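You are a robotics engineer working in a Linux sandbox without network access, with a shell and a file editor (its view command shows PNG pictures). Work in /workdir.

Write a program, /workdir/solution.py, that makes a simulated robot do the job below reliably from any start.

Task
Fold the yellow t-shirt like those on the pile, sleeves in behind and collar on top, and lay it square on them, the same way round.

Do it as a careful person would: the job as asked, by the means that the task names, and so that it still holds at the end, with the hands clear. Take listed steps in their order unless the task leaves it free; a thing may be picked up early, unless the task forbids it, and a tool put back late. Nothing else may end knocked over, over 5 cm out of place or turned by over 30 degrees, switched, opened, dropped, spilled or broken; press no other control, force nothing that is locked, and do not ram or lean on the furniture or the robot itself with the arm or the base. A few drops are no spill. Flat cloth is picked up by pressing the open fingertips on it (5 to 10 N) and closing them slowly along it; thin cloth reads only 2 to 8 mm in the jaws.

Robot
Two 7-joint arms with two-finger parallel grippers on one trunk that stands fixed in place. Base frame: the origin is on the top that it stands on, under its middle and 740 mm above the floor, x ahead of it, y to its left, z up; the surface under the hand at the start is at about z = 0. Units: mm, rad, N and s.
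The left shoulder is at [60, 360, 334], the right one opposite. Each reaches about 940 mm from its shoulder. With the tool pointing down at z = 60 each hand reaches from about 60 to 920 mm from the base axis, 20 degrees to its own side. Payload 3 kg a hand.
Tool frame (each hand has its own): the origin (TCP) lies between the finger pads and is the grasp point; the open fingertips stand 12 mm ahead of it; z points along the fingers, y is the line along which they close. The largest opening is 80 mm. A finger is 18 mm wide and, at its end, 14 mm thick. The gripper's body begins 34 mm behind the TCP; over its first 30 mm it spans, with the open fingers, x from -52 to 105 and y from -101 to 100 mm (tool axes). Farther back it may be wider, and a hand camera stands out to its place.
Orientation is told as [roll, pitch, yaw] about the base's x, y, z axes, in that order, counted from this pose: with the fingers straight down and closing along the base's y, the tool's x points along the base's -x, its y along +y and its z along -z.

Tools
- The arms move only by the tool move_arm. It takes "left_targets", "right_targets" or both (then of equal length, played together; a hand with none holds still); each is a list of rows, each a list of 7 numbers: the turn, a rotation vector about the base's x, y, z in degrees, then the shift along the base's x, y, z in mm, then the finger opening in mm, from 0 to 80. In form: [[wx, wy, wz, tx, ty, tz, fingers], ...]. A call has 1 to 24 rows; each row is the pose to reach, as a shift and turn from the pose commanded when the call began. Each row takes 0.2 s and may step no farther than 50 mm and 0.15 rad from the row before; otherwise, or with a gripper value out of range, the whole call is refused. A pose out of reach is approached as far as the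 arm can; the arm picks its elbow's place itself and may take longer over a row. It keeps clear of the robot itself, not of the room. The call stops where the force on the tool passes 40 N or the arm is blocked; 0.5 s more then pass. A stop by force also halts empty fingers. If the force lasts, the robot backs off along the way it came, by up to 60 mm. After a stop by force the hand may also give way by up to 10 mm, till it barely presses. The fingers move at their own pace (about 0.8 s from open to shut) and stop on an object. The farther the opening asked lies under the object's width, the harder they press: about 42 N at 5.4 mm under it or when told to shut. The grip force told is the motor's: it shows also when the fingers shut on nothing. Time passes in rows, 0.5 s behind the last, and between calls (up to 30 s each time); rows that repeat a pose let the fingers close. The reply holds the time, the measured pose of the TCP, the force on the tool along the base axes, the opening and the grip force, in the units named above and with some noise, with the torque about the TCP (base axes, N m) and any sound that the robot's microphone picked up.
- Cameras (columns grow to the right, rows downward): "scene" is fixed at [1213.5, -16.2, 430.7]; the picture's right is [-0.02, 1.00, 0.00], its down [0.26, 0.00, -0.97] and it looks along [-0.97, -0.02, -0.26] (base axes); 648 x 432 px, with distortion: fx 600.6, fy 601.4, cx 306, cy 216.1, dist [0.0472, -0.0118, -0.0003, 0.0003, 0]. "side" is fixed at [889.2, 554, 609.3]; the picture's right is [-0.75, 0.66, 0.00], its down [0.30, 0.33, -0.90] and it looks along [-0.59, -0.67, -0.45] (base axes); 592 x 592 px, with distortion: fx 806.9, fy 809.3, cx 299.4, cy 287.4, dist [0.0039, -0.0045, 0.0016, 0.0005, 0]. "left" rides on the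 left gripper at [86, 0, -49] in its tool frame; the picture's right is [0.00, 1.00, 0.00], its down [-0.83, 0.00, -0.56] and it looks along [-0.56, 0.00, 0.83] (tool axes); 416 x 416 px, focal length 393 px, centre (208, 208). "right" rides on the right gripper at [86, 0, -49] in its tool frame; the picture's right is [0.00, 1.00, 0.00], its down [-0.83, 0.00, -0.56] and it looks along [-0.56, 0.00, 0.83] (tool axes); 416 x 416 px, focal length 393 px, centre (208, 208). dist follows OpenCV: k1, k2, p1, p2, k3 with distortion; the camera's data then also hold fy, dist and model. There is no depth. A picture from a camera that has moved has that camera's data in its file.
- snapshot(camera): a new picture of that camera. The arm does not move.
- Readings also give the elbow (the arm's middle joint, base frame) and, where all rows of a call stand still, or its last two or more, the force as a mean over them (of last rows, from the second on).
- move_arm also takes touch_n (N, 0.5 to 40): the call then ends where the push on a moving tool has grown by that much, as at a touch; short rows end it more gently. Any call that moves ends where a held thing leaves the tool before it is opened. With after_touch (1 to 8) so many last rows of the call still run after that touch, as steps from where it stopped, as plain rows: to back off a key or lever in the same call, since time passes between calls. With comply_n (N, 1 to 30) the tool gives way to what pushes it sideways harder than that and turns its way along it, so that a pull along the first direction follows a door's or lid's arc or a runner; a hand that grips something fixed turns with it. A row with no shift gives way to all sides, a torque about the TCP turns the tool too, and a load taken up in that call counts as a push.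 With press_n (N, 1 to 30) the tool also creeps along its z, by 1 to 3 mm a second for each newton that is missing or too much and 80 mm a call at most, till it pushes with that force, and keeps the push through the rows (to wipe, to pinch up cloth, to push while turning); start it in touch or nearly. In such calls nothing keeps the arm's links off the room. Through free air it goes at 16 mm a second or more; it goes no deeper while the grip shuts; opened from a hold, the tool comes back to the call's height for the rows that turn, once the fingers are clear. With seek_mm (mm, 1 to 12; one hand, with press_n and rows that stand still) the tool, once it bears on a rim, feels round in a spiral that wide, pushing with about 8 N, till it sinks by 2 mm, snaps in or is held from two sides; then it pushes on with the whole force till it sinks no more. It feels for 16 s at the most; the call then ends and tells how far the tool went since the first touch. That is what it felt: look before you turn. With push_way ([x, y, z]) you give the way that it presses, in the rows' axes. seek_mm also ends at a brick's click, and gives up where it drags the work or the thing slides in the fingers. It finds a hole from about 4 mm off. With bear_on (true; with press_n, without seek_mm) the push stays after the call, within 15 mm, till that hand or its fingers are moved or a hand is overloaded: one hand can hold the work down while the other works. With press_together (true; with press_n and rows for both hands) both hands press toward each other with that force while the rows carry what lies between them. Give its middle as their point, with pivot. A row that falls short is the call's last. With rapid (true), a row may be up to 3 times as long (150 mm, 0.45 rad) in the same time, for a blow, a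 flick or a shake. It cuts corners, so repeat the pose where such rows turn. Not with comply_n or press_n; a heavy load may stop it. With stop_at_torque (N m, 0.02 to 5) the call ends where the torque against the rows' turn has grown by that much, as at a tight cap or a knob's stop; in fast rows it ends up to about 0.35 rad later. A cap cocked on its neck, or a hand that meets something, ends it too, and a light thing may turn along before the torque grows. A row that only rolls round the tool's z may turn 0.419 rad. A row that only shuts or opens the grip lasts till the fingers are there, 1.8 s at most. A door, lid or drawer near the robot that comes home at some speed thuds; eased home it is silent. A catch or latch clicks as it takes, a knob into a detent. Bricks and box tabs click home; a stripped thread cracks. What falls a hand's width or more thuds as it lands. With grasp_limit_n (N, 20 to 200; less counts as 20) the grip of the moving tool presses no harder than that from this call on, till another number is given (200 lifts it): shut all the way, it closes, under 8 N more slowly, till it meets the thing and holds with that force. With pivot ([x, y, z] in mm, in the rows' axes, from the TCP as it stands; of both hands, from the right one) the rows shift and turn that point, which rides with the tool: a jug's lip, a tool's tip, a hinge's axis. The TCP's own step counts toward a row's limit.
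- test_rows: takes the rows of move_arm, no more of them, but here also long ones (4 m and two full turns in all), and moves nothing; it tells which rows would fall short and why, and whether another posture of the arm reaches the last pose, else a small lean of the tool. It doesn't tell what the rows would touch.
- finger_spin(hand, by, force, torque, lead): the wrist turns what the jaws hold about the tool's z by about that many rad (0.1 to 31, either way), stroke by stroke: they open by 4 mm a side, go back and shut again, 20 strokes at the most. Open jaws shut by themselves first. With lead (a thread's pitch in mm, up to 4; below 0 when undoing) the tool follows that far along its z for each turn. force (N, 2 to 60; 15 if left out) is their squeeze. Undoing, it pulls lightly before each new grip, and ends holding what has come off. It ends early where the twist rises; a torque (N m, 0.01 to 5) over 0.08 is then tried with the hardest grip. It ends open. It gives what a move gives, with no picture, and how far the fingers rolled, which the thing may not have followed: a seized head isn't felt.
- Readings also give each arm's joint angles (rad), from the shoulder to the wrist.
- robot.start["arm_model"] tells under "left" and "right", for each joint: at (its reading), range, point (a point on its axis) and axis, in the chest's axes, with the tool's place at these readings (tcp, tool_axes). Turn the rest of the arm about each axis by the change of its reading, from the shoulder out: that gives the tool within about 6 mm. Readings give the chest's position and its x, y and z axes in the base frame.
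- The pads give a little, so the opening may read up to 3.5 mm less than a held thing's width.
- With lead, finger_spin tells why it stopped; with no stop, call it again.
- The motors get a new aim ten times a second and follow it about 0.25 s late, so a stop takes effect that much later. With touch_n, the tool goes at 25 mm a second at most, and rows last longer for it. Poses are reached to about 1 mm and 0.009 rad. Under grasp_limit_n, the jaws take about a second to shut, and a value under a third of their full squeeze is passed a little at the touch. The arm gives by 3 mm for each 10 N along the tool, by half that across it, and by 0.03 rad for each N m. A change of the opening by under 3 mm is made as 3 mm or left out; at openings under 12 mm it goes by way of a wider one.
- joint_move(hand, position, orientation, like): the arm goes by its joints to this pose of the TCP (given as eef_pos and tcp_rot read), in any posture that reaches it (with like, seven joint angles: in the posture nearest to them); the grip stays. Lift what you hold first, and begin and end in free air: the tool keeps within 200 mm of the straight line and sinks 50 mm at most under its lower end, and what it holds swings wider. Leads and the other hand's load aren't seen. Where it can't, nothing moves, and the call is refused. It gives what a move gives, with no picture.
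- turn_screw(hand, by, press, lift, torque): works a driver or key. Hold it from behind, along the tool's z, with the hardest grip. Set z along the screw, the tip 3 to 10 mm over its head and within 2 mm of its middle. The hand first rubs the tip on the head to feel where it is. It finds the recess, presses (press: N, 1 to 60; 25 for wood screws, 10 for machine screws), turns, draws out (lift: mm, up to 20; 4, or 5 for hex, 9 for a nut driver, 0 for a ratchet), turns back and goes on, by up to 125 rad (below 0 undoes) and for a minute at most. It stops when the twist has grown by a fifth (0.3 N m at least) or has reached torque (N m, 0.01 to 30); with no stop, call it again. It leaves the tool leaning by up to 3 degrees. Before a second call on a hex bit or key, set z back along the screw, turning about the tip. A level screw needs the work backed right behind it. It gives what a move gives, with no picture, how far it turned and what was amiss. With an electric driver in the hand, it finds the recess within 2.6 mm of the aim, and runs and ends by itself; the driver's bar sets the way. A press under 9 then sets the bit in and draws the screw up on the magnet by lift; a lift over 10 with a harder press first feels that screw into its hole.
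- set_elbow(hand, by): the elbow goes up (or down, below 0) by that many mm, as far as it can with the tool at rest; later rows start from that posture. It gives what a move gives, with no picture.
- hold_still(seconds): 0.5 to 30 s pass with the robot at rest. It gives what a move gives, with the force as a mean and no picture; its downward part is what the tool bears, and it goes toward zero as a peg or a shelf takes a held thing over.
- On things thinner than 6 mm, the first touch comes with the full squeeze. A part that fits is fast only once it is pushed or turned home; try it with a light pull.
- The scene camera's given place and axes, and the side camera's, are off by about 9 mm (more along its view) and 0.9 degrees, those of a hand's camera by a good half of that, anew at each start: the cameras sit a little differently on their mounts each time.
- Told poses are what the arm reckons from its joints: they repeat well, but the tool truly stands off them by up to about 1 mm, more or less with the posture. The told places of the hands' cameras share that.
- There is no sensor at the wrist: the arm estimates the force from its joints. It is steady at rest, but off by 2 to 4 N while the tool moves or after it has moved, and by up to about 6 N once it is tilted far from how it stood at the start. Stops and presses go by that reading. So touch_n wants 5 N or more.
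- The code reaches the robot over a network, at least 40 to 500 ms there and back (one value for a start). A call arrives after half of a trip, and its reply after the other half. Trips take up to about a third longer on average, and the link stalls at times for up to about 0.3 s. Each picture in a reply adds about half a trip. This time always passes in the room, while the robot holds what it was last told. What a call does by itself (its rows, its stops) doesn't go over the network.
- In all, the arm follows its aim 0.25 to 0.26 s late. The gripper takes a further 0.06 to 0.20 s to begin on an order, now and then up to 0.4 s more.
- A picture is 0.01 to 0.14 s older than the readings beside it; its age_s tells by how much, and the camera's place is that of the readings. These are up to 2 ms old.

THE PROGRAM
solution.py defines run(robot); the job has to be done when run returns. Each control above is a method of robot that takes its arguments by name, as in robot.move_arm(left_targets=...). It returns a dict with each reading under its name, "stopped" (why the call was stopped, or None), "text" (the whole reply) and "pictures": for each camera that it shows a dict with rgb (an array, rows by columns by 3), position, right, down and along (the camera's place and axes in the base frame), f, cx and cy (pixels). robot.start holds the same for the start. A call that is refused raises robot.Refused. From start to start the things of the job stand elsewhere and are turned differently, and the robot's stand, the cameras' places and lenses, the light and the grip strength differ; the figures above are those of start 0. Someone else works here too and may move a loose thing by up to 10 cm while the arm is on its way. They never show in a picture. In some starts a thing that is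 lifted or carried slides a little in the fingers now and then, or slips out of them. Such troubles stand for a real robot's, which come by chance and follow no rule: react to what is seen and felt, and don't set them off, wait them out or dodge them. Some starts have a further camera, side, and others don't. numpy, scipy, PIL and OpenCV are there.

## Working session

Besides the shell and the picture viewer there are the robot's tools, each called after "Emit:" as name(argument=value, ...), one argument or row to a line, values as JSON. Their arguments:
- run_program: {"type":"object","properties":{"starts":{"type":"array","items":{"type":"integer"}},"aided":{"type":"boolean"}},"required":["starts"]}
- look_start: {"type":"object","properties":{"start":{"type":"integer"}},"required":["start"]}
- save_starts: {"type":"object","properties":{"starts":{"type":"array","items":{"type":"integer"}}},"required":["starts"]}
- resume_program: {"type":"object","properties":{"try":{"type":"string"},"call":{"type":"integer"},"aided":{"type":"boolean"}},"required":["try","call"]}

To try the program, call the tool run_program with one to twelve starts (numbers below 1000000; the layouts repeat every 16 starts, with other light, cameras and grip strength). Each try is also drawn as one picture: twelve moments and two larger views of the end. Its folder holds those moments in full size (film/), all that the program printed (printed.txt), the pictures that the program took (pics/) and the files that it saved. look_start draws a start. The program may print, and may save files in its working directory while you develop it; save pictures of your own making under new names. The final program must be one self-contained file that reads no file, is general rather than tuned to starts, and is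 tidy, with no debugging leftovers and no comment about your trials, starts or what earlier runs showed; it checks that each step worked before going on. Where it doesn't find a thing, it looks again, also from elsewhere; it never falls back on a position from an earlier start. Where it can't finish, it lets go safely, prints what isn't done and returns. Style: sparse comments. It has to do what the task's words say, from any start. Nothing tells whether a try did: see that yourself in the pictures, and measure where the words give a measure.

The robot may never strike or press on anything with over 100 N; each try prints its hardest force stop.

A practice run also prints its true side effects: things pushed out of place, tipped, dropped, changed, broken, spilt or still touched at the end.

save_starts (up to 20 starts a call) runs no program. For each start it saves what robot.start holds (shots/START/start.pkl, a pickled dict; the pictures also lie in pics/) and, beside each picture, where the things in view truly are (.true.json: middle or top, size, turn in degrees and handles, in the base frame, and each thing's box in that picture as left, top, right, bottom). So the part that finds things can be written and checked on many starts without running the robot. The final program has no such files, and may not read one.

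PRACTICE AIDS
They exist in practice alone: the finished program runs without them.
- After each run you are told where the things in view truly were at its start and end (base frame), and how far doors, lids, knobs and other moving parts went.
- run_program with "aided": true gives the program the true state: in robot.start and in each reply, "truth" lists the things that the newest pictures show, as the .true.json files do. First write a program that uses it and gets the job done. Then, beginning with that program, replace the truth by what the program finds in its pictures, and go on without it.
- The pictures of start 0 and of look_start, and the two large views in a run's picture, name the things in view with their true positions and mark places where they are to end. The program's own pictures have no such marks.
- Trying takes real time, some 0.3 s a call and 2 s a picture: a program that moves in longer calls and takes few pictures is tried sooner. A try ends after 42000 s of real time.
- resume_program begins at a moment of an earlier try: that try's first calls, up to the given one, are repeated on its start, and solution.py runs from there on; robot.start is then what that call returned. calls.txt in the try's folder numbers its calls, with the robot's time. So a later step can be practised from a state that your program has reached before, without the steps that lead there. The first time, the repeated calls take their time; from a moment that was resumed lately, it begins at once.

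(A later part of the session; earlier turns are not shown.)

Emit:
run_program(
  starts=[58,59,60,61,62,63,64,65,66,67,68,75],
  aided=true,
)

```text
start 58: the program ran to its end; ended at 52 s after 31 calls; force stops 0; side effects: none; picture: runs/021_start58/film.png
truly, at the start (base frame, mm): yellow t-shirt middle [370.0, -83.0, 2.0], its own corners (two of the hem, then the upper outer ends) [[268.0, -315.0, 2.0], [117.0, -55.0, 3.0], [343.0, 167.0, 3.0], [573.0, -231.0, 3.0]], the middle of its top edge [526.0, 8.0, 2.0], 100% lying open; folded t-shirt middle [253.0, -545.0, 30.0], turned -115.0 degrees; folded t-shirt middle [256.0, -543.0, 10.0], turned -117.0 degrees
truly, at the end (base frame, mm): yellow t-shirt middle [370.0, -83.0, 2.0], its own corners (two of the hem, then the upper outer ends) [[268.0, -315.0, 2.0], [117.0, -55.0, 3.0], [343.0, 167.0, 3.0], [573.0, -231.0, 3.0]], the middle of its top edge [526.0, 8.0, 2.0], 100% lying open

start 59: the program ran to its end; ended at 57 s after 31 calls; force stops 0; side effects: none; picture: runs/021_start59/film.png
truly, at the start (base frame, mm): yellow t-shirt middle [297.0, -39.0, 2.0], its own corners (two of the hem, then the upper outer ends) [[112.0, -214.0, 2.0], [75.0, 85.0, 3.0], [369.0, 202.0, 3.0], [425.0, -255.0, 3.0]], the middle of its top edge [475.0, -17.0, 2.0], 100% lying open; folded t-shirt middle [285.0, -442.0, 30.0], turned -62.0 degrees
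truly, at the end (base frame, mm): yellow t-shirt middle [297.0, -39.0, 2.0], its own corners (two of the hem, then the upper outer ends) [[112.0, -214.0, 2.0], [75.0, 85.0, 3.0], [369.0, 202.0, 3.0], [425.0, -255.0, 3.0]], the middle of its top edge [475.0, -17.0, 2.0], 100% lying open

start 60: the program ran to its end; ended at 55 s after 31 calls; force stops 0; side effects: none; picture: runs/021_start60/film.png
truly, at the start (base frame, mm): yellow t-shirt middle [296.0, -41.0, 2.0], its own corners (two of the hem, then the upper outer ends) [[135.0, -238.0, 2.0], [60.0, 54.0, 3.0], [336.0, 207.0, 3.0], [451.0, -239.0, 3.0]], the middle of its top edge [470.0, 4.0, 2.0], 100% lying open; folded t-shirt middle [281.0, -464.0, 30.0], turned -57.0 degrees; folded t-shirt middle [281.0, -459.0, 10.0], turned -60.0 degrees
truly, at the end (base frame, mm): yellow t-shirt middle [296.0, -41.0, 2.0], its own corners (two of the hem, then the upper outer ends) [[135.0, -238.0, 2.0], [60.0, 54.0, 3.0], [336.0, 207.0, 3.0], [451.0, -239.0, 3.0]], the middle of its top edge [470.0, 4.0, 2.0], 100% lying open

start 61: the program ran to its end; ended at 55 s after 34 calls; force stops 0; side effects: none; picture: runs/021_start61/film.png
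truly, at the start (base frame, mm): yellow t-shirt middle [369.0, 47.0, 2.0], its own corners (two of the hem, then the upper outer ends) [[206.0, -149.0, 2.0], [133.0, 144.0, 3.0], [411.0, 295.0, 3.0], [522.0, -152.0, 3.0]], the middle of its top edge [543.0, 91.0, 2.0], 100% lying open; folded t-shirt middle [466.0, -354.0, 30.0], turned -125.0 degrees; folded t-shirt middle [467.0, -350.0, 10.0], turned -128.0 degrees
truly, at the end (base frame, mm): yellow t-shirt middle [369.0, 47.0, 2.0], its own corners (two of the hem, then the upper outer ends) [[206.0, -149.0, 2.0], [133.0, 144.0, 3.0], [411.0, 295.0, 3.0], [522.0, -152.0, 3.0]], the middle of its top edge [543.0, 91.0, 2.0], 100% lying open; folded t-shirt middle [466.0, -354.0, 30.0], turned -125.0 degrees; folded t-shirt middle [467.0, -350.0, 10.0], turned -128.0 degrees

start 62: the program ran to its end; ended at 56 s after 32 calls; force stops 0; side effects: none; picture: runs/021_start62/film.png
truly, at the start (base frame, mm): yellow t-shirt middle [380.0, -3.0, 2.0], its own corners (two of the hem, then the upper outer ends) [[139.0, -82.0, 2.0], [234.0, 204.0, 3.0], [549.0, 183.0, 3.0], [404.0, -254.0, 3.0]], the middle of its top edge [551.0, -60.0, 2.0], 100% lying open; folded t-shirt middle [324.0, -410.0, 30.0], turned -66.0 degrees; folded t-shirt middle [326.0, -400.0, 10.0], turned -69.0 degrees
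truly, at the end (base frame, mm): yellow t-shirt middle [380.0, -3.0, 2.0], its own corners (two of the hem, then the upper outer ends) [[139.0, -82.0, 2.0], [234.0, 204.0, 3.0], [549.0, 183.0, 3.0], [404.0, -254.0, 3.0]], the middle of its top edge [551.0, -60.0, 2.0], 100% lying open; folded t-shirt middle [324.0, -410.0, 30.0], turned -66.0 degrees; folded t-shirt middle [326.0, -400.0, 10.0], turned -69.0 degrees

start 63: the program ran to its end; ended at 53 s after 31 calls; force stops 0; side effects: none; picture: runs/021_start63/film.png
truly, at the start (base frame, mm): yellow t-shirt middle [326.0, -101.0, 2.0], its own corners (two of the hem, then the upper outer ends) [[213.0, -328.0, 2.0], [75.0, -60.0, 3.0], [311.0, 150.0, 3.0], [521.0, -260.0, 3.0]], the middle of its top edge [487.0, -19.0, 2.0], 100% lying open; folded t-shirt middle [344.0, -564.0, 30.0], turned -50.0 degrees; folded t-shirt middle [343.0, -563.0, 10.0], turned -53.0 degrees
truly, at the end (base frame, mm): yellow t-shirt middle [326.0, -101.0, 2.0], its own corners (two of the hem, then the upper outer ends) [[213.0, -328.0, 2.0], [75.0, -60.0, 3.0], [311.0, 150.0, 3.0], [521.0, -260.0, 3.0]], the middle of its top edge [487.0, -19.0, 2.0], 100% lying open

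start 64: the program ran to its end; ended at 60 s after 31 calls; force stops 0; side effects: none; picture: runs/021_start64/film.png
truly, at the start (base frame, mm): yellow t-shirt middle [302.0, -37.0, 2.0], its own corners (two of the hem, then the upper outer ends) [[298.0, -291.0, 2.0], [58.0, -109.0, 2.0], [180.0, 183.0, 3.0], [546.0, -95.0, 3.0]], the middle of its top edge [411.0, 107.0, 2.0], 100% lying open; folded t-shirt middle [476.0, -429.0, 30.0], turned -80.0 degrees; folded t-shirt middle [474.0, -425.0, 10.0], turned -82.0 degrees
truly, at the end (base frame, mm): yellow t-shirt middle [302.0, -37.0, 2.0], its own corners (two of the hem, then the upper outer ends) [[298.0, -291.0, 2.0], [58.0, -109.0, 2.0], [180.0, 183.0, 3.0], [546.0, -95.0, 3.0]], the middle of its top edge [411.0, 107.0, 2.0], 100% lying open

start 65: the program ran to its end; ended at 58 s after 33 calls; force stops 0; side effects: none; picture: runs/021_start65/film.png
truly, at the start (base frame, mm): yellow t-shirt middle [396.0, -105.0, 2.0], its own corners (two of the hem, then the upper outer ends) [[161.0, -202.0, 2.0], [233.0, 90.0, 2.0], [549.0, 94.0, 3.0], [439.0, -353.0, 3.0]], the middle of its top edge [571.0, -148.0, 2.0], 100% lying open; folded t-shirt middle [279.0, -448.0, 30.0], turned -90.0 degrees; folded t-shirt middle [284.0, -443.0, 10.0], turned -93.0 degrees
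truly, at the end (base frame, mm): yellow t-shirt middle [396.0, -105.0, 2.0], its own corners (two of the hem, then the upper outer ends) [[161.0, -202.0, 2.0], [233.0, 90.0, 2.0], [549.0, 94.0, 3.0], [439.0, -353.0, 3.0]], the middle of its top edge [571.0, -148.0, 2.0], 100% lying open

start 66: the program ran to its end; ended at 55 s after 31 calls; force stops 0; side effects: none; picture: runs/021_start66/film.png
truly, at the start (base frame, mm): yellow t-shirt middle [273.0, -49.0, 2.0], its own corners (two of the hem, then the upper outer ends) [[317.0, -299.0, 2.0], [47.0, -166.0, 3.0], [111.0, 144.0, 3.0], [524.0, -60.0, 3.0]], the middle of its top edge [353.0, 113.0, 2.0], 100% lying open; folded t-shirt middle [491.0, -379.0, 30.0], turned -22.0 degrees; folded t-shirt middle [485.0, -370.0, 10.0], turned -24.0 degrees
truly, at the end (base frame, mm): yellow t-shirt middle [273.0, -49.0, 2.0], its own corners (two of the hem, then the upper outer ends) [[317.0, -299.0, 2.0], [47.0, -166.0, 3.0], [111.0, 144.0, 3.0], [524.0, -60.0, 3.0]], the middle of its top edge [353.0, 113.0, 2.0], 100% lying open

start 67: the program ran to its end; ended at 54 s after 33 calls; force stops 0; side effects: none; picture: runs/021_start67/film.png
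truly, at the start (base frame, mm): yellow t-shirt middle [277.0, 1.0, 2.0], its own corners (two of the hem, then the upper outer ends) [[463.0, 175.0, 2.0], [498.0, -124.0, 3.0], [204.0, -239.0, 3.0], [150.0, 218.0, 3.0]], the middle of its top edge [98.0, -20.0, 2.0], 100% lying open; folded t-shirt middle [402.0, 322.0, 30.0], turned 67.0 degrees; folded t-shirt middle [399.0, 320.0, 10.0], turned 64.0 degrees
truly, at the end (base frame, mm): yellow t-shirt middle [277.0, 1.0, 2.0], its own corners (two of the hem, then the upper outer ends) [[463.0, 175.0, 2.0], [498.0, -124.0, 3.0], [204.0, -239.0, 3.0], [150.0, 218.0, 3.0]], the middle of its top edge [98.0, -20.0, 2.0], 100% lying open; folded t-shirt middle [402.0, 322.0, 30.0], turned 67.0 degrees; folded t-shirt middle [399.0, 320.0, 10.0], turned 64.0 degrees

start 68: the program ran to its end; ended at 53 s after 31 calls; force stops 0; side effects: none; picture: runs/021_start68/film.png
truly, at the start (base frame, mm): yellow t-shirt middle [411.0, -51.0, 2.0], its own corners (two of the hem, then the upper outer ends) [[253.0, -250.0, 2.0], [173.0, 40.0, 3.0], [447.0, 198.0, 3.0], [569.0, -246.0, 3.0]], the middle of its top edge [584.0, -3.0, 2.0], 100% lying open; folded t-shirt middle [279.0, -441.0, 30.0], turned -58.0 degrees; folded t-shirt middle [279.0, -436.0, 10.0], turned -61.0 degrees
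truly, at the end (base frame, mm): yellow t-shirt middle [411.0, -51.0, 2.0], its own corners (two of the hem, then the upper outer ends) [[253.0, -250.0, 2.0], [173.0, 40.0, 3.0], [447.0, 198.0, 3.0], [569.0, -246.0, 3.0]], the middle of its top edge [584.0, -3.0, 2.0], 100% lying open

start 75: the program ran to its end; ended at 61 s after 31 calls; force stops 0; side effects: none; picture: runs/021_start75/film.png
truly, at the start (base frame, mm): yellow t-shirt middle [297.0, -39.0, 2.0], its own corners (two of the hem, then the upper outer ends) [[112.0, -214.0, 2.0], [75.0, 85.0, 3.0], [369.0, 202.0, 3.0], [426.0, -255.0, 3.0]], the middle of its top edge [475.0, -17.0, 2.0], 100% lying open; folded t-shirt middle [285.0, -442.0, 30.0], turned -62.0 degrees; folded t-shirt middle [287.0, -434.0, 10.0], turned -65.0 degrees
truly, at the end (base frame, mm): yellow t-shirt middle [297.0, -39.0, 2.0], its own corners (two of the hem, then the upper outer ends) [[112.0, -214.0, 2.0], [75.0, 85.0, 3.0], [369.0, 202.0, 3.0], [426.0, -255.0, 3.0]], the middle of its top edge [475.0, -17.0, 2.0], 100% lying open
```

```bash
cd /workdir; ls; ls runs | tail -50; wc -l src/*; cat mk.sh
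```

```text
__pycache__
data
dev
m.py
m2.py
mk.sh
mont.py
pics
runs
shots
solution.py
src
src_014
src_016
src_018
start0
view
017_start6
017_start8
018_start17
018_start18
018_start19
018_start20
018_start21
018_start23
018_start25
018_start26
018_start27
018_start28
018_start29
018_start30
019_start32
019_start33
019_start34
019_start35
019_start36
019_start37
019_start39
019_start40
019_start41
019_start42
019_start43
019_start44
020_start45
020_start46
020_start47
020_start48
020_start49
020_start50
020_start51
020_start52
020_start53
020_start55
020_start56
020_start57
021_start58
021_start59
021_start60
021_start61
021_start62
021_start63
021_start64
021_start65
021_start66
021_start67
021_start68
021_start75
  100 src/a_geometry.py
  205 src/b_planner.py
  145 src/c_driver.py
  152 src/d_vision.py
  137 src/e_moves.py
  286 src/f_job.py
 1025 total
#!/bin/bash
cd /workdir; cat src/*.py "$@" > solution.py; python3 -m py_compile solution.py
```

```bash
cd /workdir; cat src/a_geometry.py src/b_planner.py
```

```text
"""Folds the yellow t-shirt and lays it on the pile.

Both sides are folded onto the back, the collar end is folded down over the hem, and
the packet is carried to the pile by its collar end. Lengths are mm, angles degrees.
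"""
import itertools
from collections import namedtuple

import cv2
import numpy as np
from scipy.optimize import least_squares
from scipy.spatial.transform import Rotation

HANDS = ("left", "right")
UP = np.array([0.0, 0.0, 1.0])
DOWNWARD = np.diag([-1.0, 1.0, -1.0])
TIP = 12.0
OPEN = 80.0


class Trouble(Exception):
    """A step could not be done."""


def heading(angle):
    return np.array([np.cos(np.radians(angle)), np.sin(np.radians(angle)), 0.0])


def bearing(vector):
    return float(np.degrees(np.arctan2(vector[1], vector[0])))


def wrapped(angle):
    return (angle + 180.0) % 360.0 - 180.0


def turned(rot, axis, angle):
    return Rotation.from_rotvec(axis * np.radians(angle)).as_matrix() @ rot


def upright(yaw):
    return turned(DOWNWARD, UP, yaw)


def leaned(rot, way, angle):
    """Tips the wrist toward the bearing `way`."""
    return turned(rot, heading(way + 90), angle)


def steps(count):
    return np.arange(1, count + 1) / count


def other(hand):
    return HANDS[hand == "left"]


class Frame:
    """A place on the table: u runs along yaw, v to the left of it."""

    def __init__(self, origin, yaw):
        self.origin = np.array([origin[0], origin[1], 0.0])
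        self.yaw = float(yaw)
        self.axes = np.array([heading(yaw), heading(yaw + 90)])

    def at(self, u, v=0.0, z=0.0):
        return self.origin + u * self.axes[0] + v * self.axes[1] + z * UP

    def world(self, points):
        return self.origin[:2] + np.asarray(points) @ self.axes[:, :2]

    def local(self, points):
        return (np.asarray(points)[..., :2] - self.origin[:2]) @ self.axes[:, :2].T

    def moved(self, u, v=0.0):
        return Frame(self.at(u, v), self.yaw)

    def toward(self, goal, part):
        return Frame(self.origin + (goal.origin - self.origin) * part, self.yaw + (goal.yaw - self.yaw) * part)


class Box(namedtuple("Box", "frame half top")):
    def distance(self, points):
        """Signed distance in plan, negative inside."""
        excess = np.abs(self.frame.local(points)) - self.half
        return np.linalg.norm(np.maximum(excess, 0), axis=-1) + np.minimum(excess.max(-1), 0)


class Cloth(namedtuple("Cloth", "frame outline")):
    """The shirt as it was seen, with its outline in its own frame."""

    def border(self, stride=1):
        return self.frame.world(self.outline[::stride])

    def edge(self, u, v, normal):
        """Where the outline really runs near (u, v), sought along the bearing out of it."""
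        probe = Frame((u, v), normal)
        along, across = probe.local(self.outline).T
        near = along[(np.abs(across) < 3) & (np.abs(along) < 30)]
        return probe.at(near.max() if len(near) else 0)[:2]


# Arm model and planning

# give: how far the fingertips may stray in plan, and the tool turn about its x, y and z
Goal = namedtuple("Goal", "tip rot grip give")
EXACT = (1.0, 2.0, 5.0, 3.0)
LOOSE = (1.0, 15.0, 12.0, 6.0)
SWEEP = (5.0, 8.0, 12.0, 8.0)
FADING = (22.0, 10.0, 12.0, 8.0)
LEVEL = (2.0, 0.5, 5.0, 3.0)
FREE = (20.0, 12.0, 12.0, 500.0)
HOVER = 240.0
CHAIR_TOP = 230.0
UPPER_ARM, WRIST = 10, 21


class Arm:
    """Kinematics of one arm, with its links covered by balls."""

    def __init__(self, start, hand):
        model = start["arm_model"][hand]
        chest, axes = np.array(start["chest position"], float), np.array(start["chest axes"], float)
        self.zero = np.array(model["at"])
        self.low, self.high = np.array(model["range"]).T + [[0.12], [-0.12]]
        self.low[3], self.high[3], self.high[5] = 0.62, self.high[3] + 0.06, 2.7
        self.point = np.array(model["point"]) @ axes + chest
        self.axis = np.array(model["axis"]) @ axes
        self.axis /= np.linalg.norm(self.axis, axis=1)[:, None]
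        self.tool = Rotation.from_matrix((np.array(model["tool_axes"]) @ axes).T).as_matrix()
        self.cross = np.array([np.cross(np.eye(3), axis) for axis in self.axis])
        self.cross2 = self.cross @ self.cross
        self.shoulder, upper, elbow, wrist = self.point[[0, 2, 3, 4]]
        self.mirror = -np.sign(self.shoulder[1])
        inward = self.axis * self.mirror
        up = (upper - self.shoulder) / np.linalg.norm(upper - self.shoulder)
        back = self.axis[4] * np.sign(self.axis[4] @ (elbow - wrist))
        tcp = np.array(model["tcp"]) @ axes + chest
        balls = [(0, self.shoulder - UP * h, r) for h, r in ((300, 95), (220, 84), (140, 62), (70, 64))]
        balls += [(0, self.shoulder + inward[1] * k, 64) for k in (-72, 0, 72)]
        balls += [(1, self.shoulder + up * h + inward[1] * k, 60) for h, k in ((70, 45), (150, 0), (220, 0))]
        balls += [(2, elbow + inward[3] * k, 58) for k in (-55, 0, 55)]
        balls += [(3, wrist + back * 320 - inward[3] * 25, 58)]
        balls += [(4, wrist + back * h + inward[5] * k, r) for h, k, r in (
            (260, 0, 58), (200, 12, 58), (150, 55, 44), (100, 82, 36), (50, 88, 40), (0, 80, 53), (0, 0, 56))]
        balls += [(6, tcp + self.tool @ ball[:3], ball[3]) for ball in (
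            (0, 0, -245, 48), (0, 0, -195, 48), (0, 0, -140, 48), (0, -62, -125, 30), (0, 62, -125, 30),
            (0, -72, -70, 35), (0, -24, -70, 35), (0, 24, -70, 35), (0, 72, -70, 35),
            (0, -90, -45, 13), (0, 90, -45, 13), (-37, -85, -49, 18), (-37, 85, -49, 18), (-30, 0, -57, 24),
            (86, 0, -51, 24), (48, 0, -72, 18))]
        self.link, self.ball, self.radius = map(np.array, zip(*balls))
        self.tip = tcp + self.tool[:, 2] * TIP

    def pose(self, joints):
        """Fingertip, tool axes and ball centres for rows of joint angles."""
        change = (joints - self.zero)[..., None, None]
        turns = np.eye(3) + np.sin(change) * self.cross + (1 - np.cos(change)) * self.cross2
        shifts = np.empty(joints.shape + (3,))
        rot, shift = np.eye(3), np.zeros(3)
        for i in range(7):
            pivot = rot @ self.point[i] + shift
            rot = rot @ turns[:, i]
            shift = pivot - rot @ self.point[i]
            turns[:, i], shifts[:, i] = rot, shift
        balls = (turns[:, self.link] @ self.ball[..., None])[..., 0] + shifts[:, self.link]
        return rot @ self.tip + shift, rot @ self.tool, balls

    def idle_way(self, joints):
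        """The joint motion that leaves the tool where it is."""
        tip, rot, _ = self.pose(joints + np.vstack([np.zeros(7), 1e-4 * np.eye(7)]))
        return np.linalg.svd(np.c_[(tip[1:] - tip[0]) / 1000, (rot[1:] - rot[0]).reshape(7, 9)].T)[2][-1]

    def swivel(self, balls):
        """How far the elbow stands outward of the upright plane through shoulder and wrist."""
        elbow, wrist = balls[:, UPPER_ARM + 1] - self.shoulder, balls[:, WRIST - 1] - self.shoulder
        return self.mirror * (elbow[:, 0] * wrist[:, 1] - elbow[:, 1] * wrist[:, 0]) / np.hypot(*wrist.T[:2])

    def guess(self, goal):
        way = bearing(goal.tip - 200 * goal.rot[:, 2] - self.shoulder)
        roll = self.mirror * (way - bearing(goal.rot[:, 1]) + 90)
        return np.radians([self.mirror * way, 15, 0, 125, 0, 40, wrapped(roll + 45) - 45])


def short_of(gap, wanted, scale):
    return np.maximum(wanted - gap, 0) / scale


class Planner:
    """Bends rows of goals so that the arms reach them and keep clear of everything."""

    def __init__(self, start):
        self.arms = {hand: Arm(start, hand) for hand in HANDS}
        self.table = self.pile = None

    def crowding(self, hand, balls, others):
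        radius = self.arms[hand].radius
        gap = np.linalg.norm(balls[:, :, None] - others[:, None], axis=-1) - radius[:, None] - radius
        own = np.linalg.norm(balls[:, WRIST:, None] - balls[:, None, :UPPER_ARM], axis=-1)
        own -= radius[WRIST:, None] + radius[:UPPER_ARM]
        balls, radius = balls[:, UPPER_ARM:], radius[UPPER_ARM:]
        bottom = balls[..., 2] - radius
        mast = np.linalg.norm(balls[..., :2], axis=-1) - radius
        faults = [short_of(gap.min(2), 24, 6), short_of(own.min(2), 25, 6), short_of(bottom, 6, 2),
                  short_of(np.minimum(mast - 22, np.maximum(mast - 75, bottom - 130)), 22, 6)]
        if self.pile:
            beside = self.pile.distance(balls) - radius
            faults.append(short_of(np.maximum(beside - 10, bottom - self.pile.top), 8, 3))
        if self.table:
            inside = -self.table.distance(balls) - radius
            faults.append(short_of(np.maximum(inside, bottom - CHAIR_TOP), 0, 8))
        return np.hstack(faults)

    def solve(self, row, joints, swivels=None, alone=False):
        """One row, by the least joint motion as the robot does it, or with given elbow swivels."""
        hands, count = list(row), 7 * len(row)
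        still = {hand: self.arms[hand].pose(joints[hand][None])[2] for hand in HANDS if hand not in row}
        idle = {hand: self.arms[hand].idle_way(joints[hand]) for hand in hands}

        def faults(batch):
            balls, parts = dict(still), []
            for i, hand in enumerate(hands):
                arm, goal, q = self.arms[hand], row[hand], batch[:, 7 * i:7 * i + 7]
                tip, rot, balls[hand] = arm.pose(q)
                if swivels:
                    posture = (arm.swivel(balls[hand]) - swivels[hand]) / 40
                else:
                    posture = (q - joints[hand]) @ idle[hand] / 0.004
                parts += [(tip - goal.tip) / (goal.give[0], goal.give[0], 1.0),
                          Rotation.from_matrix(goal.rot.T @ rot).as_rotvec(degrees=True) / goal.give[1:],
                          posture[:, None], short_of(np.minimum(q - arm.low, arm.high - q), 0, 0.02)]
            if not alone:
                parts += [self.crowding(hand, balls[hand], balls[other(hand)]) for hand in hands]
            return np.hstack(parts)

        q = np.concatenate([joints[hand] for hand in hands])
        for _ in range(25 if swivels else 10):
            found = faults(q + np.vstack([np.zeros(count), 1e-5 * np.eye(count)]))
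            slope = (found[1:] - found[0]) / 1e-5
            step = np.linalg.solve(slope @ slope.T + 5 * np.eye(count), -slope @ found[0])
            step *= min(1, 0.5 / (np.abs(step).max() + 1e-9))
            tries = q + np.outer((1, 0.5, 0.2, 0.05, 0), step)
            costs = (faults(tries) ** 2).sum(1)
            q, cost = tries[costs.argmin()], costs.min()
            if costs[-1] - cost < 0.02 or cost < 0.01:
                break
        return {**joints, **dict(zip(hands, q.reshape(-1, 7)))}, cost

    def follow(self, rows, joints, limit=np.inf):
        """The postures along the rows, and the cost of the worst."""
        postures, worst = [], 0.0
        for row in rows:
            joints, cost = self.solve(row, joints)
            postures.append(joints)
            worst = max(worst, cost)
            if worst > limit:
                break
        return postures, worst

    def posture(self, row, joints, swivels=None):
        swivels = swivels or dict.fromkeys(row, 0.0)
        joints = {**joints, **{hand: self.arms[hand].guess(goal) for hand, goal in row.items()}}
        for hand, goal in row.items():
            joints = self.solve({hand: goal._replace(give=(10.0, 2.0, 2.0, 2.0))}, joints, swivels, alone=True)[0]
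        return self.solve(row, joints, swivels)

    def jamming(self, row, ahead):
        """Pressed fingers dig into the table where they rub near their shoulder, the more so away from it."""
        cost = 0.0
        for hand, goal in row.items():
            reach, way = (goal.tip - self.arms[hand].shoulder)[:2], (ahead[hand].tip - goal.tip)[:2]
            outward = reach @ way / np.linalg.norm(reach) / (np.linalg.norm(way) + 1)
            cost += short_of(np.linalg.norm(reach), 385 + 60 * outward, 28) ** 2 * (goal.tip[2] < 30)
        return cost

    def rehearse(self, rows, joints, limit):
        """Cost of the rows, and the posture above the first row that they are best begun from."""
        best, jamming = None, self.jamming(*rows[:2])
        limit -= jamming
        for swivel in (0, 70) if limit > 0 else ():
            first, cost = self.posture(rows[0], joints, dict.fromkeys(HANDS, swivel))
            if cost < limit:
                cost = max(cost, self.follow(rows[1:], first, limit)[1])
            if cost < limit:
                above, rise_cost = self.follow(rise(rows[0]), first, limit)
                if rise_cost < limit:
                    limit, best = max(cost, rise_cost), above[-1]
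            if best and limit < 1.5:
                break
        return (limit + jamming if best else np.inf), best


def rise(row):
    height = HOVER - min(goal.tip[2] for goal in row.values())
    return [{hand: goal._replace(tip=goal.tip + UP * height * t, give=np.maximum(goal.give, LOOSE if t > 0.2 else 0))
             for hand, goal in row.items()} for t in (0.12, 0.3, 0.48, 0.66, 0.84, 1)]


def parting(row):
    """Rows that take each hand over to its own side."""
    ways = {}
    for hand, side in zip(HANDS, (1, -1)):
        x, y, _ = row[hand].tip
        ways[hand] = (np.clip(x, 340, 520), side * max(side * y, 230), 300) - row[hand].tip
    return [{hand: goal._replace(tip=goal.tip + ways[hand] * t, give=FREE) for hand, goal in row.items()}
            for t in steps(int(max(map(np.linalg.norm, ways.values())) / 36) + 1)]
```

```bash
cd /workdir; cat src/c_driver.py src/d_vision.py
```

```text
# Moving the robot

class Driver:
    def __init__(self, robot):
        self.robot = robot
        self.reading = robot.start
        self.planner = Planner(robot.start)
        self.grip = {hand: float(np.clip(robot.start[hand + "_opening"], 0, OPEN)) for hand in HANDS}
        self.rest = self.joints()
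        for hand, side in zip(HANDS, (1, -1)):
            goal = Goal(np.array([400.0, 430.0 * side, 340.0]), upright(0), OPEN, LOOSE)
            self.rest = self.planner.posture({hand: goal}, self.rest)[0]

    def joints(self):
        return {hand: np.array(self.reading[hand + "_joint angles"], float) for hand in HANDS}

    def opening(self, hand):
        return self.reading[hand + "_opening"]

    def now(self, hand):
        rot = Rotation.from_euler("xyz", self.reading[hand + "_tcp_rot"]).as_matrix() @ DOWNWARD
        return Goal(np.array(self.reading[hand + "_eef_pos"]) + TIP * rot[:, 2], rot, self.grip[hand], LOOSE)

    def reached(self, hand, joints, grip):
        tip, rot, _ = self.planner.arms[hand].pose(joints[hand][None])
        return Goal(tip[0], rot[0], grip, LOOSE)

    def move(self, rows, press=None):
        """Plays the rows and tells whether they ran to their end. A press keeps the height it finds."""
        hands = list(rows[0])
        if press:
            drop = {hand: UP * (self.now(hand).tip - rows[0][hand].tip)[2] for hand in hands}
            rows = [{hand: row[hand]._replace(tip=row[hand].tip + drop[hand]) for hand in hands} for row in rows]
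        postures = self.planner.follow(rows, self.joints())[0]
        path = [{hand: self.now(hand) for hand in hands}]
        for row, joints in zip(rows, postures):
            path += between(path[-1], {hand: self.reached(hand, joints, row[hand].grip) for hand in hands})
        for i in range(1, len(path), 24):
            targets = {}
            for hand in hands:
                origin = self.now(hand)
                if press:
                    origin.tip[2] = path[i - 1][hand].tip[2]
                targets[hand + "_targets"] = [relative(origin, row[hand]) for row in path[i:i + 24]]
                self.grip[hand] = targets[hand + "_targets"][-1][6]
            self.reading = self.robot.move_arm(**targets, **({"press_n": press} if press else {}))
            last = path[i:i + 24][-1]
            miss = max(np.linalg.norm((self.now(hand).tip - last[hand].tip)[:2 if press else 3]) for hand in hands)
            if self.reading["stopped"] or miss > 20:
                return False
        return True

    def nearest(self, rows):
        """The number of the row at which the hands stand."""
        now = {hand: self.now(hand) for hand in rows[0]}
        return int(np.argmin([sum(np.linalg.norm(goal.tip[:2] - now[hand].tip[:2]) + abs(goal.tip[2] - now[hand].tip[2])
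                                  + 20 * np.linalg.norm(goal.rot - now[hand].rot) + abs(goal.grip - self.opening(hand))
                                  for hand, goal in row.items()) for row in rows]))

    def settle(self, row, press):
        for _ in range(6):
            before = [self.now(hand).tip[2] for hand in row]
            if not self.move([row] * 3, press):
                return False
            if max(z - self.now(hand).tip[2] for z, hand in zip(before, row)) < 0.8:
                return True
        return False

    def rub(self, rows, press):
        """Comes down on the first row and plays the rest pressing. After a jam it presses anew and goes on."""
        if self.move([rise(rows[0])[0], rows[0]]):
            for _ in range(3):
                if self.settle(rows[0], press) and self.move(rows[1:], press):
                    return True
                rows = rows[min(self.nearest(rows), len(rows) - 2):]
        return False

    def lift(self, hands):
        """Straight up from wherever the hands are, and apart if both were at work."""
        for _ in range(2):
            low = {hand: self.now(hand) for hand in hands if self.now(hand).tip[2] < HOVER - 20}
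            risen = not low or self.move(rise(low))
            if len(hands) == 2 or not risen:
                self.move(parting({hand: self.now(hand) for hand in HANDS}))
            if risen:
                return
        if min(self.now(hand).tip[2] for hand in HANDS) < 90:
            raise Trouble("an arm is blocked")
        self.park()

    def set_grips(self, grips):
        if any(abs(self.opening(hand) - grip) > 2 for hand, grip in grips.items()):
            self.reading = self.robot.move_arm(
                **{hand + "_targets": [[0.0] * 6 + [float(grip)]] for hand, grip in grips.items()})
        self.grip.update(grips)

    def fly(self, hand, joints):
        if np.abs(self.joints()[hand] - joints[hand]).max() < 0.1 and joints is self.rest:
            return True
        goal = self.reached(hand, joints, OPEN)
        try:
            self.reading = self.robot.joint_move(
                hand=hand, position=(goal.tip - TIP * goal.rot[:, 2]).tolist(), like=joints[hand].tolist(),
                orientation=Rotation.from_matrix(goal.rot @ DOWNWARD).as_euler("xyz").tolist())
        except self.robot.Refused:
            return False
        return not self.reading["stopped"]

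    def park(self, hands=HANDS):
        waiting = [hand for hand in hands if not self.fly(hand, self.rest)]
        if not all(self.fly(hand, self.rest) for hand in waiting):
            raise Trouble("an arm finds no way back")

    def go_to(self, joints, hands):
        """Brings the hands to a posture in free air. Two hands close in by rows; one that is not needed is parked."""
        self.park([hand for hand in HANDS if hand not in hands])
        rows = []
        if len(hands) == 2:
            hands = sorted(hands, key=lambda hand: abs(self.now(hand).tip[1]))
            above = {hand: self.reached(hand, joints, OPEN) for hand in HANDS}
            *postures, joints = joints, *self.planner.follow(parting(above), joints)[0]
            rows = [{hand: self.reached(hand, posture, self.grip[hand]) for hand in HANDS} for posture in postures]
        for order in (hands, hands, hands[::-1]):
            if all(self.fly(hand, joints) for hand in order):
                return not rows or self.move(rows[::-1])
            self.park()
        raise Trouble("an arm finds no way to its place")


def relative(origin, goal):
    shift = goal.tip - origin.tip - TIP * (goal.rot[:, 2] - origin.rot[:, 2])
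    turn = Rotation.from_matrix(goal.rot @ origin.rot.T).as_rotvec(degrees=True)
    return [*turn.tolist(), *shift.tolist(), float(goal.grip)]


def between(row, goal):
    """Rows from one row to the next, none longer than the robot takes."""
    turns = {hand: Rotation.from_matrix(goal[hand].rot @ row[hand].rot.T).as_rotvec() for hand in goal}
    count = max(max(np.linalg.norm(goal[hand].tip - row[hand].tip) / 46, np.linalg.norm(turns[hand]) / 0.142)
                for hand in goal)
    return [{hand: goal[hand]._replace(tip=row[hand].tip + (goal[hand].tip - row[hand].tip) * t,
                                       rot=Rotation.from_rotvec(turns[hand] * t).as_matrix() @ row[hand].rot)
             for hand in goal} for t in steps(int(count) + 1)]


# Seeing

# half the flat shirt, from its middle: u toward the collar, v across
SIDE = [(-200, 150), (34, 150), (17, 188), (98, 238), (108, 230), (162, 127)]
NECK = [(190, 58), (201, 50), (189, 28), (185, 0)]
CAMERA_PLACE = np.array([86.0, 0.0, -49.0])
CAMERA_TILT = 34.3
CAMERA_DOUBT = np.array([0.009, 0.009, 0.009, 4.0, 4.0, 7.0])
PILE_TOP = 41.0
PILE_HALF = np.array([100.0, 90.0])
CORNERS = np.array([(1, 1), (1, -1), (-1, -1), (-1, 1)])


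def shirt_outline(folded=(), hem=90.0, shoulder=90.0):
    """The shirt's outline; on the folded sides, given by their sign of v, it runs from hem to shoulder."""
    halves = [np.array(([(-200, hem), (213.5 - 0.4 * shoulder, shoulder)] if sign in folded else SIDE) + NECK)
              * (1.0, sign) for sign in (1, -1)]
    return np.vstack([halves[0], halves[1][-2::-1]])


OUTLINE = shirt_outline()


def outline_distance(polygon, points):
    """Signed distance of points from a polygon, negative inside."""
    edge = np.roll(polygon, -1, axis=0) - polygon
    offset = points[:, None] - polygon
    part = np.clip((offset * edge).sum(-1) / ((edge ** 2).sum(-1) + 1e-9), 0, 1)
    distance = np.linalg.norm(offset - part[..., None] * edge, axis=-1).min(1)
    crossed = (offset[..., 1] < 0) != (offset[..., 1] < edge[:, 1])
    crossed &= (offset[..., 0] * edge[:, 1] - offset[..., 1] * edge[:, 0]) * edge[:, 1] < 0
    return np.where(crossed.sum(1) % 2, -distance, distance)


def opened(mask, size):
    return cv2.morphologyEx(mask.astype(np.uint8), cv2.MORPH_OPEN, np.ones((size, size), np.uint8))


class View:
    """A hand camera's picture, sorted by its colours as they stand against the table's."""

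    def __init__(self, picture, opening, error):
        self.picture, self.error = picture, error
        rgb = cv2.GaussianBlur(picture["rgb"].astype(np.float32), (0, 0), 0.9) + 4
        red, blue = np.log(rgb[..., 0] / rgb[..., 1]) + 0.3, np.log(rgb[..., 2] / rgb[..., 1]) + 0.05
        table = (np.abs(red) < 0.2) & (np.abs(blue) < 0.17)
        if table.mean() > 0.03:
            red, blue = red - np.median(red[table]), blue - np.median(blue[table])
        row, column = np.indices(red.shape)
        free = (row < 0.77 * len(row)) | (np.abs(column - picture["cx"]) < 2.4 * opening - 70)
        self.inner = cv2.erode(free.astype(np.uint8), np.ones((5, 5), np.uint8), borderValue=0)
        self.table = opened(free & (np.abs(red) < 0.12) & (np.abs(blue) < 0.12), 7)
        self.floor = opened(free & (red > 0.8), 7)
        self.yellow = opened(free & (red > 0.15) & (red < 0.75) & (blue < -0.28), 3)
        self.yellow[cv2.dilate(self.floor, np.ones((9, 9), np.uint8)) > 0] = 0
        self.green = opened(free & ((red < -0.65) & (blue < 0.08) | (red < -0.14) & (blue < -0.25)), 3)
        self.blue = opened(free & (blue > 0.19) & (red < 0.15), 3)

    def ground(self, pixels, z, error=None):
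        picture, error = self.picture, self.error if error is None else error
        axes = np.array([picture["right"], picture["down"], picture["along"]], float)
        rays = np.c_[(pixels + 0.5 - (picture["cx"], picture["cy"])) / picture["f"], np.ones(len(pixels))]
        rays = rays @ Rotation.from_rotvec(error[:3]).as_matrix() @ axes
        origin = np.array(picture["position"], float) + error[3:] @ axes
        return (origin + rays * (z - origin[2]) / np.minimum(rays[:, 2:], -0.05))[:, :2]

    def points(self, mask, z, step=1):
        return self.ground(np.argwhere(mask[::step, ::step])[:, ::-1] * step, z)

    def rim(self, mask):
        """Edge pixels of the largest patch, and whether all of the patch is in sight."""
        contours = cv2.findContours(mask, cv2.RETR_EXTERNAL, cv2.CHAIN_APPROX_NONE)[0]
        largest = max(contours, key=cv2.contourArea, default=None)
        if largest is None or cv2.contourArea(largest) < 600:
            return np.zeros((0, 2)), False
        pixels = largest[:, 0]
        real = self.inner[pixels[:, 1], pixels[:, 0]] > 0
        return pixels[real].astype(float), real.mean() > 0.99


def fit_outline(folded, points, guess):
    """The shirt that is folded on those sides and fits the points best, and the points' distances from it."""
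    def faults(x, points):
        return outline_distance(shirt_outline(folded, *np.clip(x[3:], 60, 112)), Frame(x, x[2]).local(points))

    fit = least_squares(faults, [*guess.origin[:2], guess.yaw, 88, 88], args=(points[::len(points) // 200 + 1],),
                        loss="soft_l1", f_scale=2.0, max_nfev=40)
    frame = Frame(fit.x, wrapped(fit.x[2]))
    return Cloth(frame, frame.local(points)), np.abs(faults(fit.x, points))


def middle_of(polygon):
    moments = cv2.moments(polygon.astype(np.float32))
    return np.array([moments["m10"], moments["m01"]]) / moments["m00"]


def match(folded, points, yaws):
    """Where the shirt lies, turned about as one of the yaws, and how far its edge strays at the worst."""
    shape = shirt_outline(folded)
    guesses = [Frame(middle_of(points) - Frame((0, 0), yaw).world(middle_of(shape)), yaw) for yaw in yaws]
    guesses.sort(key=lambda frame: np.abs(outline_distance(shape, frame.local(points[::8]))).mean())
    shirt, strays = min((fit_outline(folded, points, guess) for guess in guesses[:3]), key=lambda fit: fit[1].mean())
    return shirt, strays.max()


def calibrate(views, shirt):
    """The error in a camera's mounting that makes its views of the flat shirt agree."""
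    rims = [view.rim(view.yellow)[0][::7] for view in views]

    def faults(x):
        points = np.vstack([view.ground(rim, 2, x[3:] * CAMERA_DOUBT) for view, rim in zip(views, rims)])
        return np.r_[outline_distance(OUTLINE, Frame(x, x[2]).local(points)) / 2, x[3:]]

    fit = least_squares(faults, [*shirt.origin[:2], shirt.yaw] + [0] * 6, loss="soft_l1", max_nfev=40)
    return fit.x[3:] * CAMERA_DOUBT, np.percentile(np.abs(fit.fun), 80) * 2


def boxed(points, yaw):
    """The frame of the smallest box round the points, with the side that points most nearly along yaw as u."""
    centre, _, angle = cv2.minAreaRect(points.astype(np.float32))
    return Frame(centre, wrapped(yaw + (angle - yaw + 45) % 90 - 45))


def hull_of(points):
    return cv2.convexHull(points.astype(np.float32))[:, 0].astype(float)


def folded_shirt(view, colour, points, z):
    """A folded shirt in the frame of its box, u toward its collar: its print lies toward the other end."""
    hull = hull_of(points)
    mark = view.points(view.green if colour == "blue" else 1 - view.yellow, z, 2)
    mark = mark[outline_distance(hull, mark) < (0 if colour == "blue" else -15)]
    if len(mark) < 8:
        raise Trouble(f"the front of the {colour} shirt does not show")
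    frame = boxed(hull, bearing(middle_of(hull) - mark.mean(0)))
    return Cloth(frame, frame.local(points))


def find_table(top, floor, seed):
    """The box round the seed that takes in the most of the top and no floor."""
    boxes = []
    for yaw in np.arange(0, 90, 1.5):
        frame = Frame(seed, yaw)
        sides, reach = np.c_[frame.local(floor), -frame.local(floor)], np.full(4, 100.0)
        for step in np.tile(10 * np.eye(4), (90, 1)):
            if (sides < reach + step).all(1).sum() < 3:
                reach += step
        half = (reach[:2] + reach[2:]) / 2
        boxes.append(Box(Frame(frame.world(half - reach[2:]), yaw), half, 0.0))
    return max(boxes, key=lambda box: (box.distance(top) < 0).sum())
```

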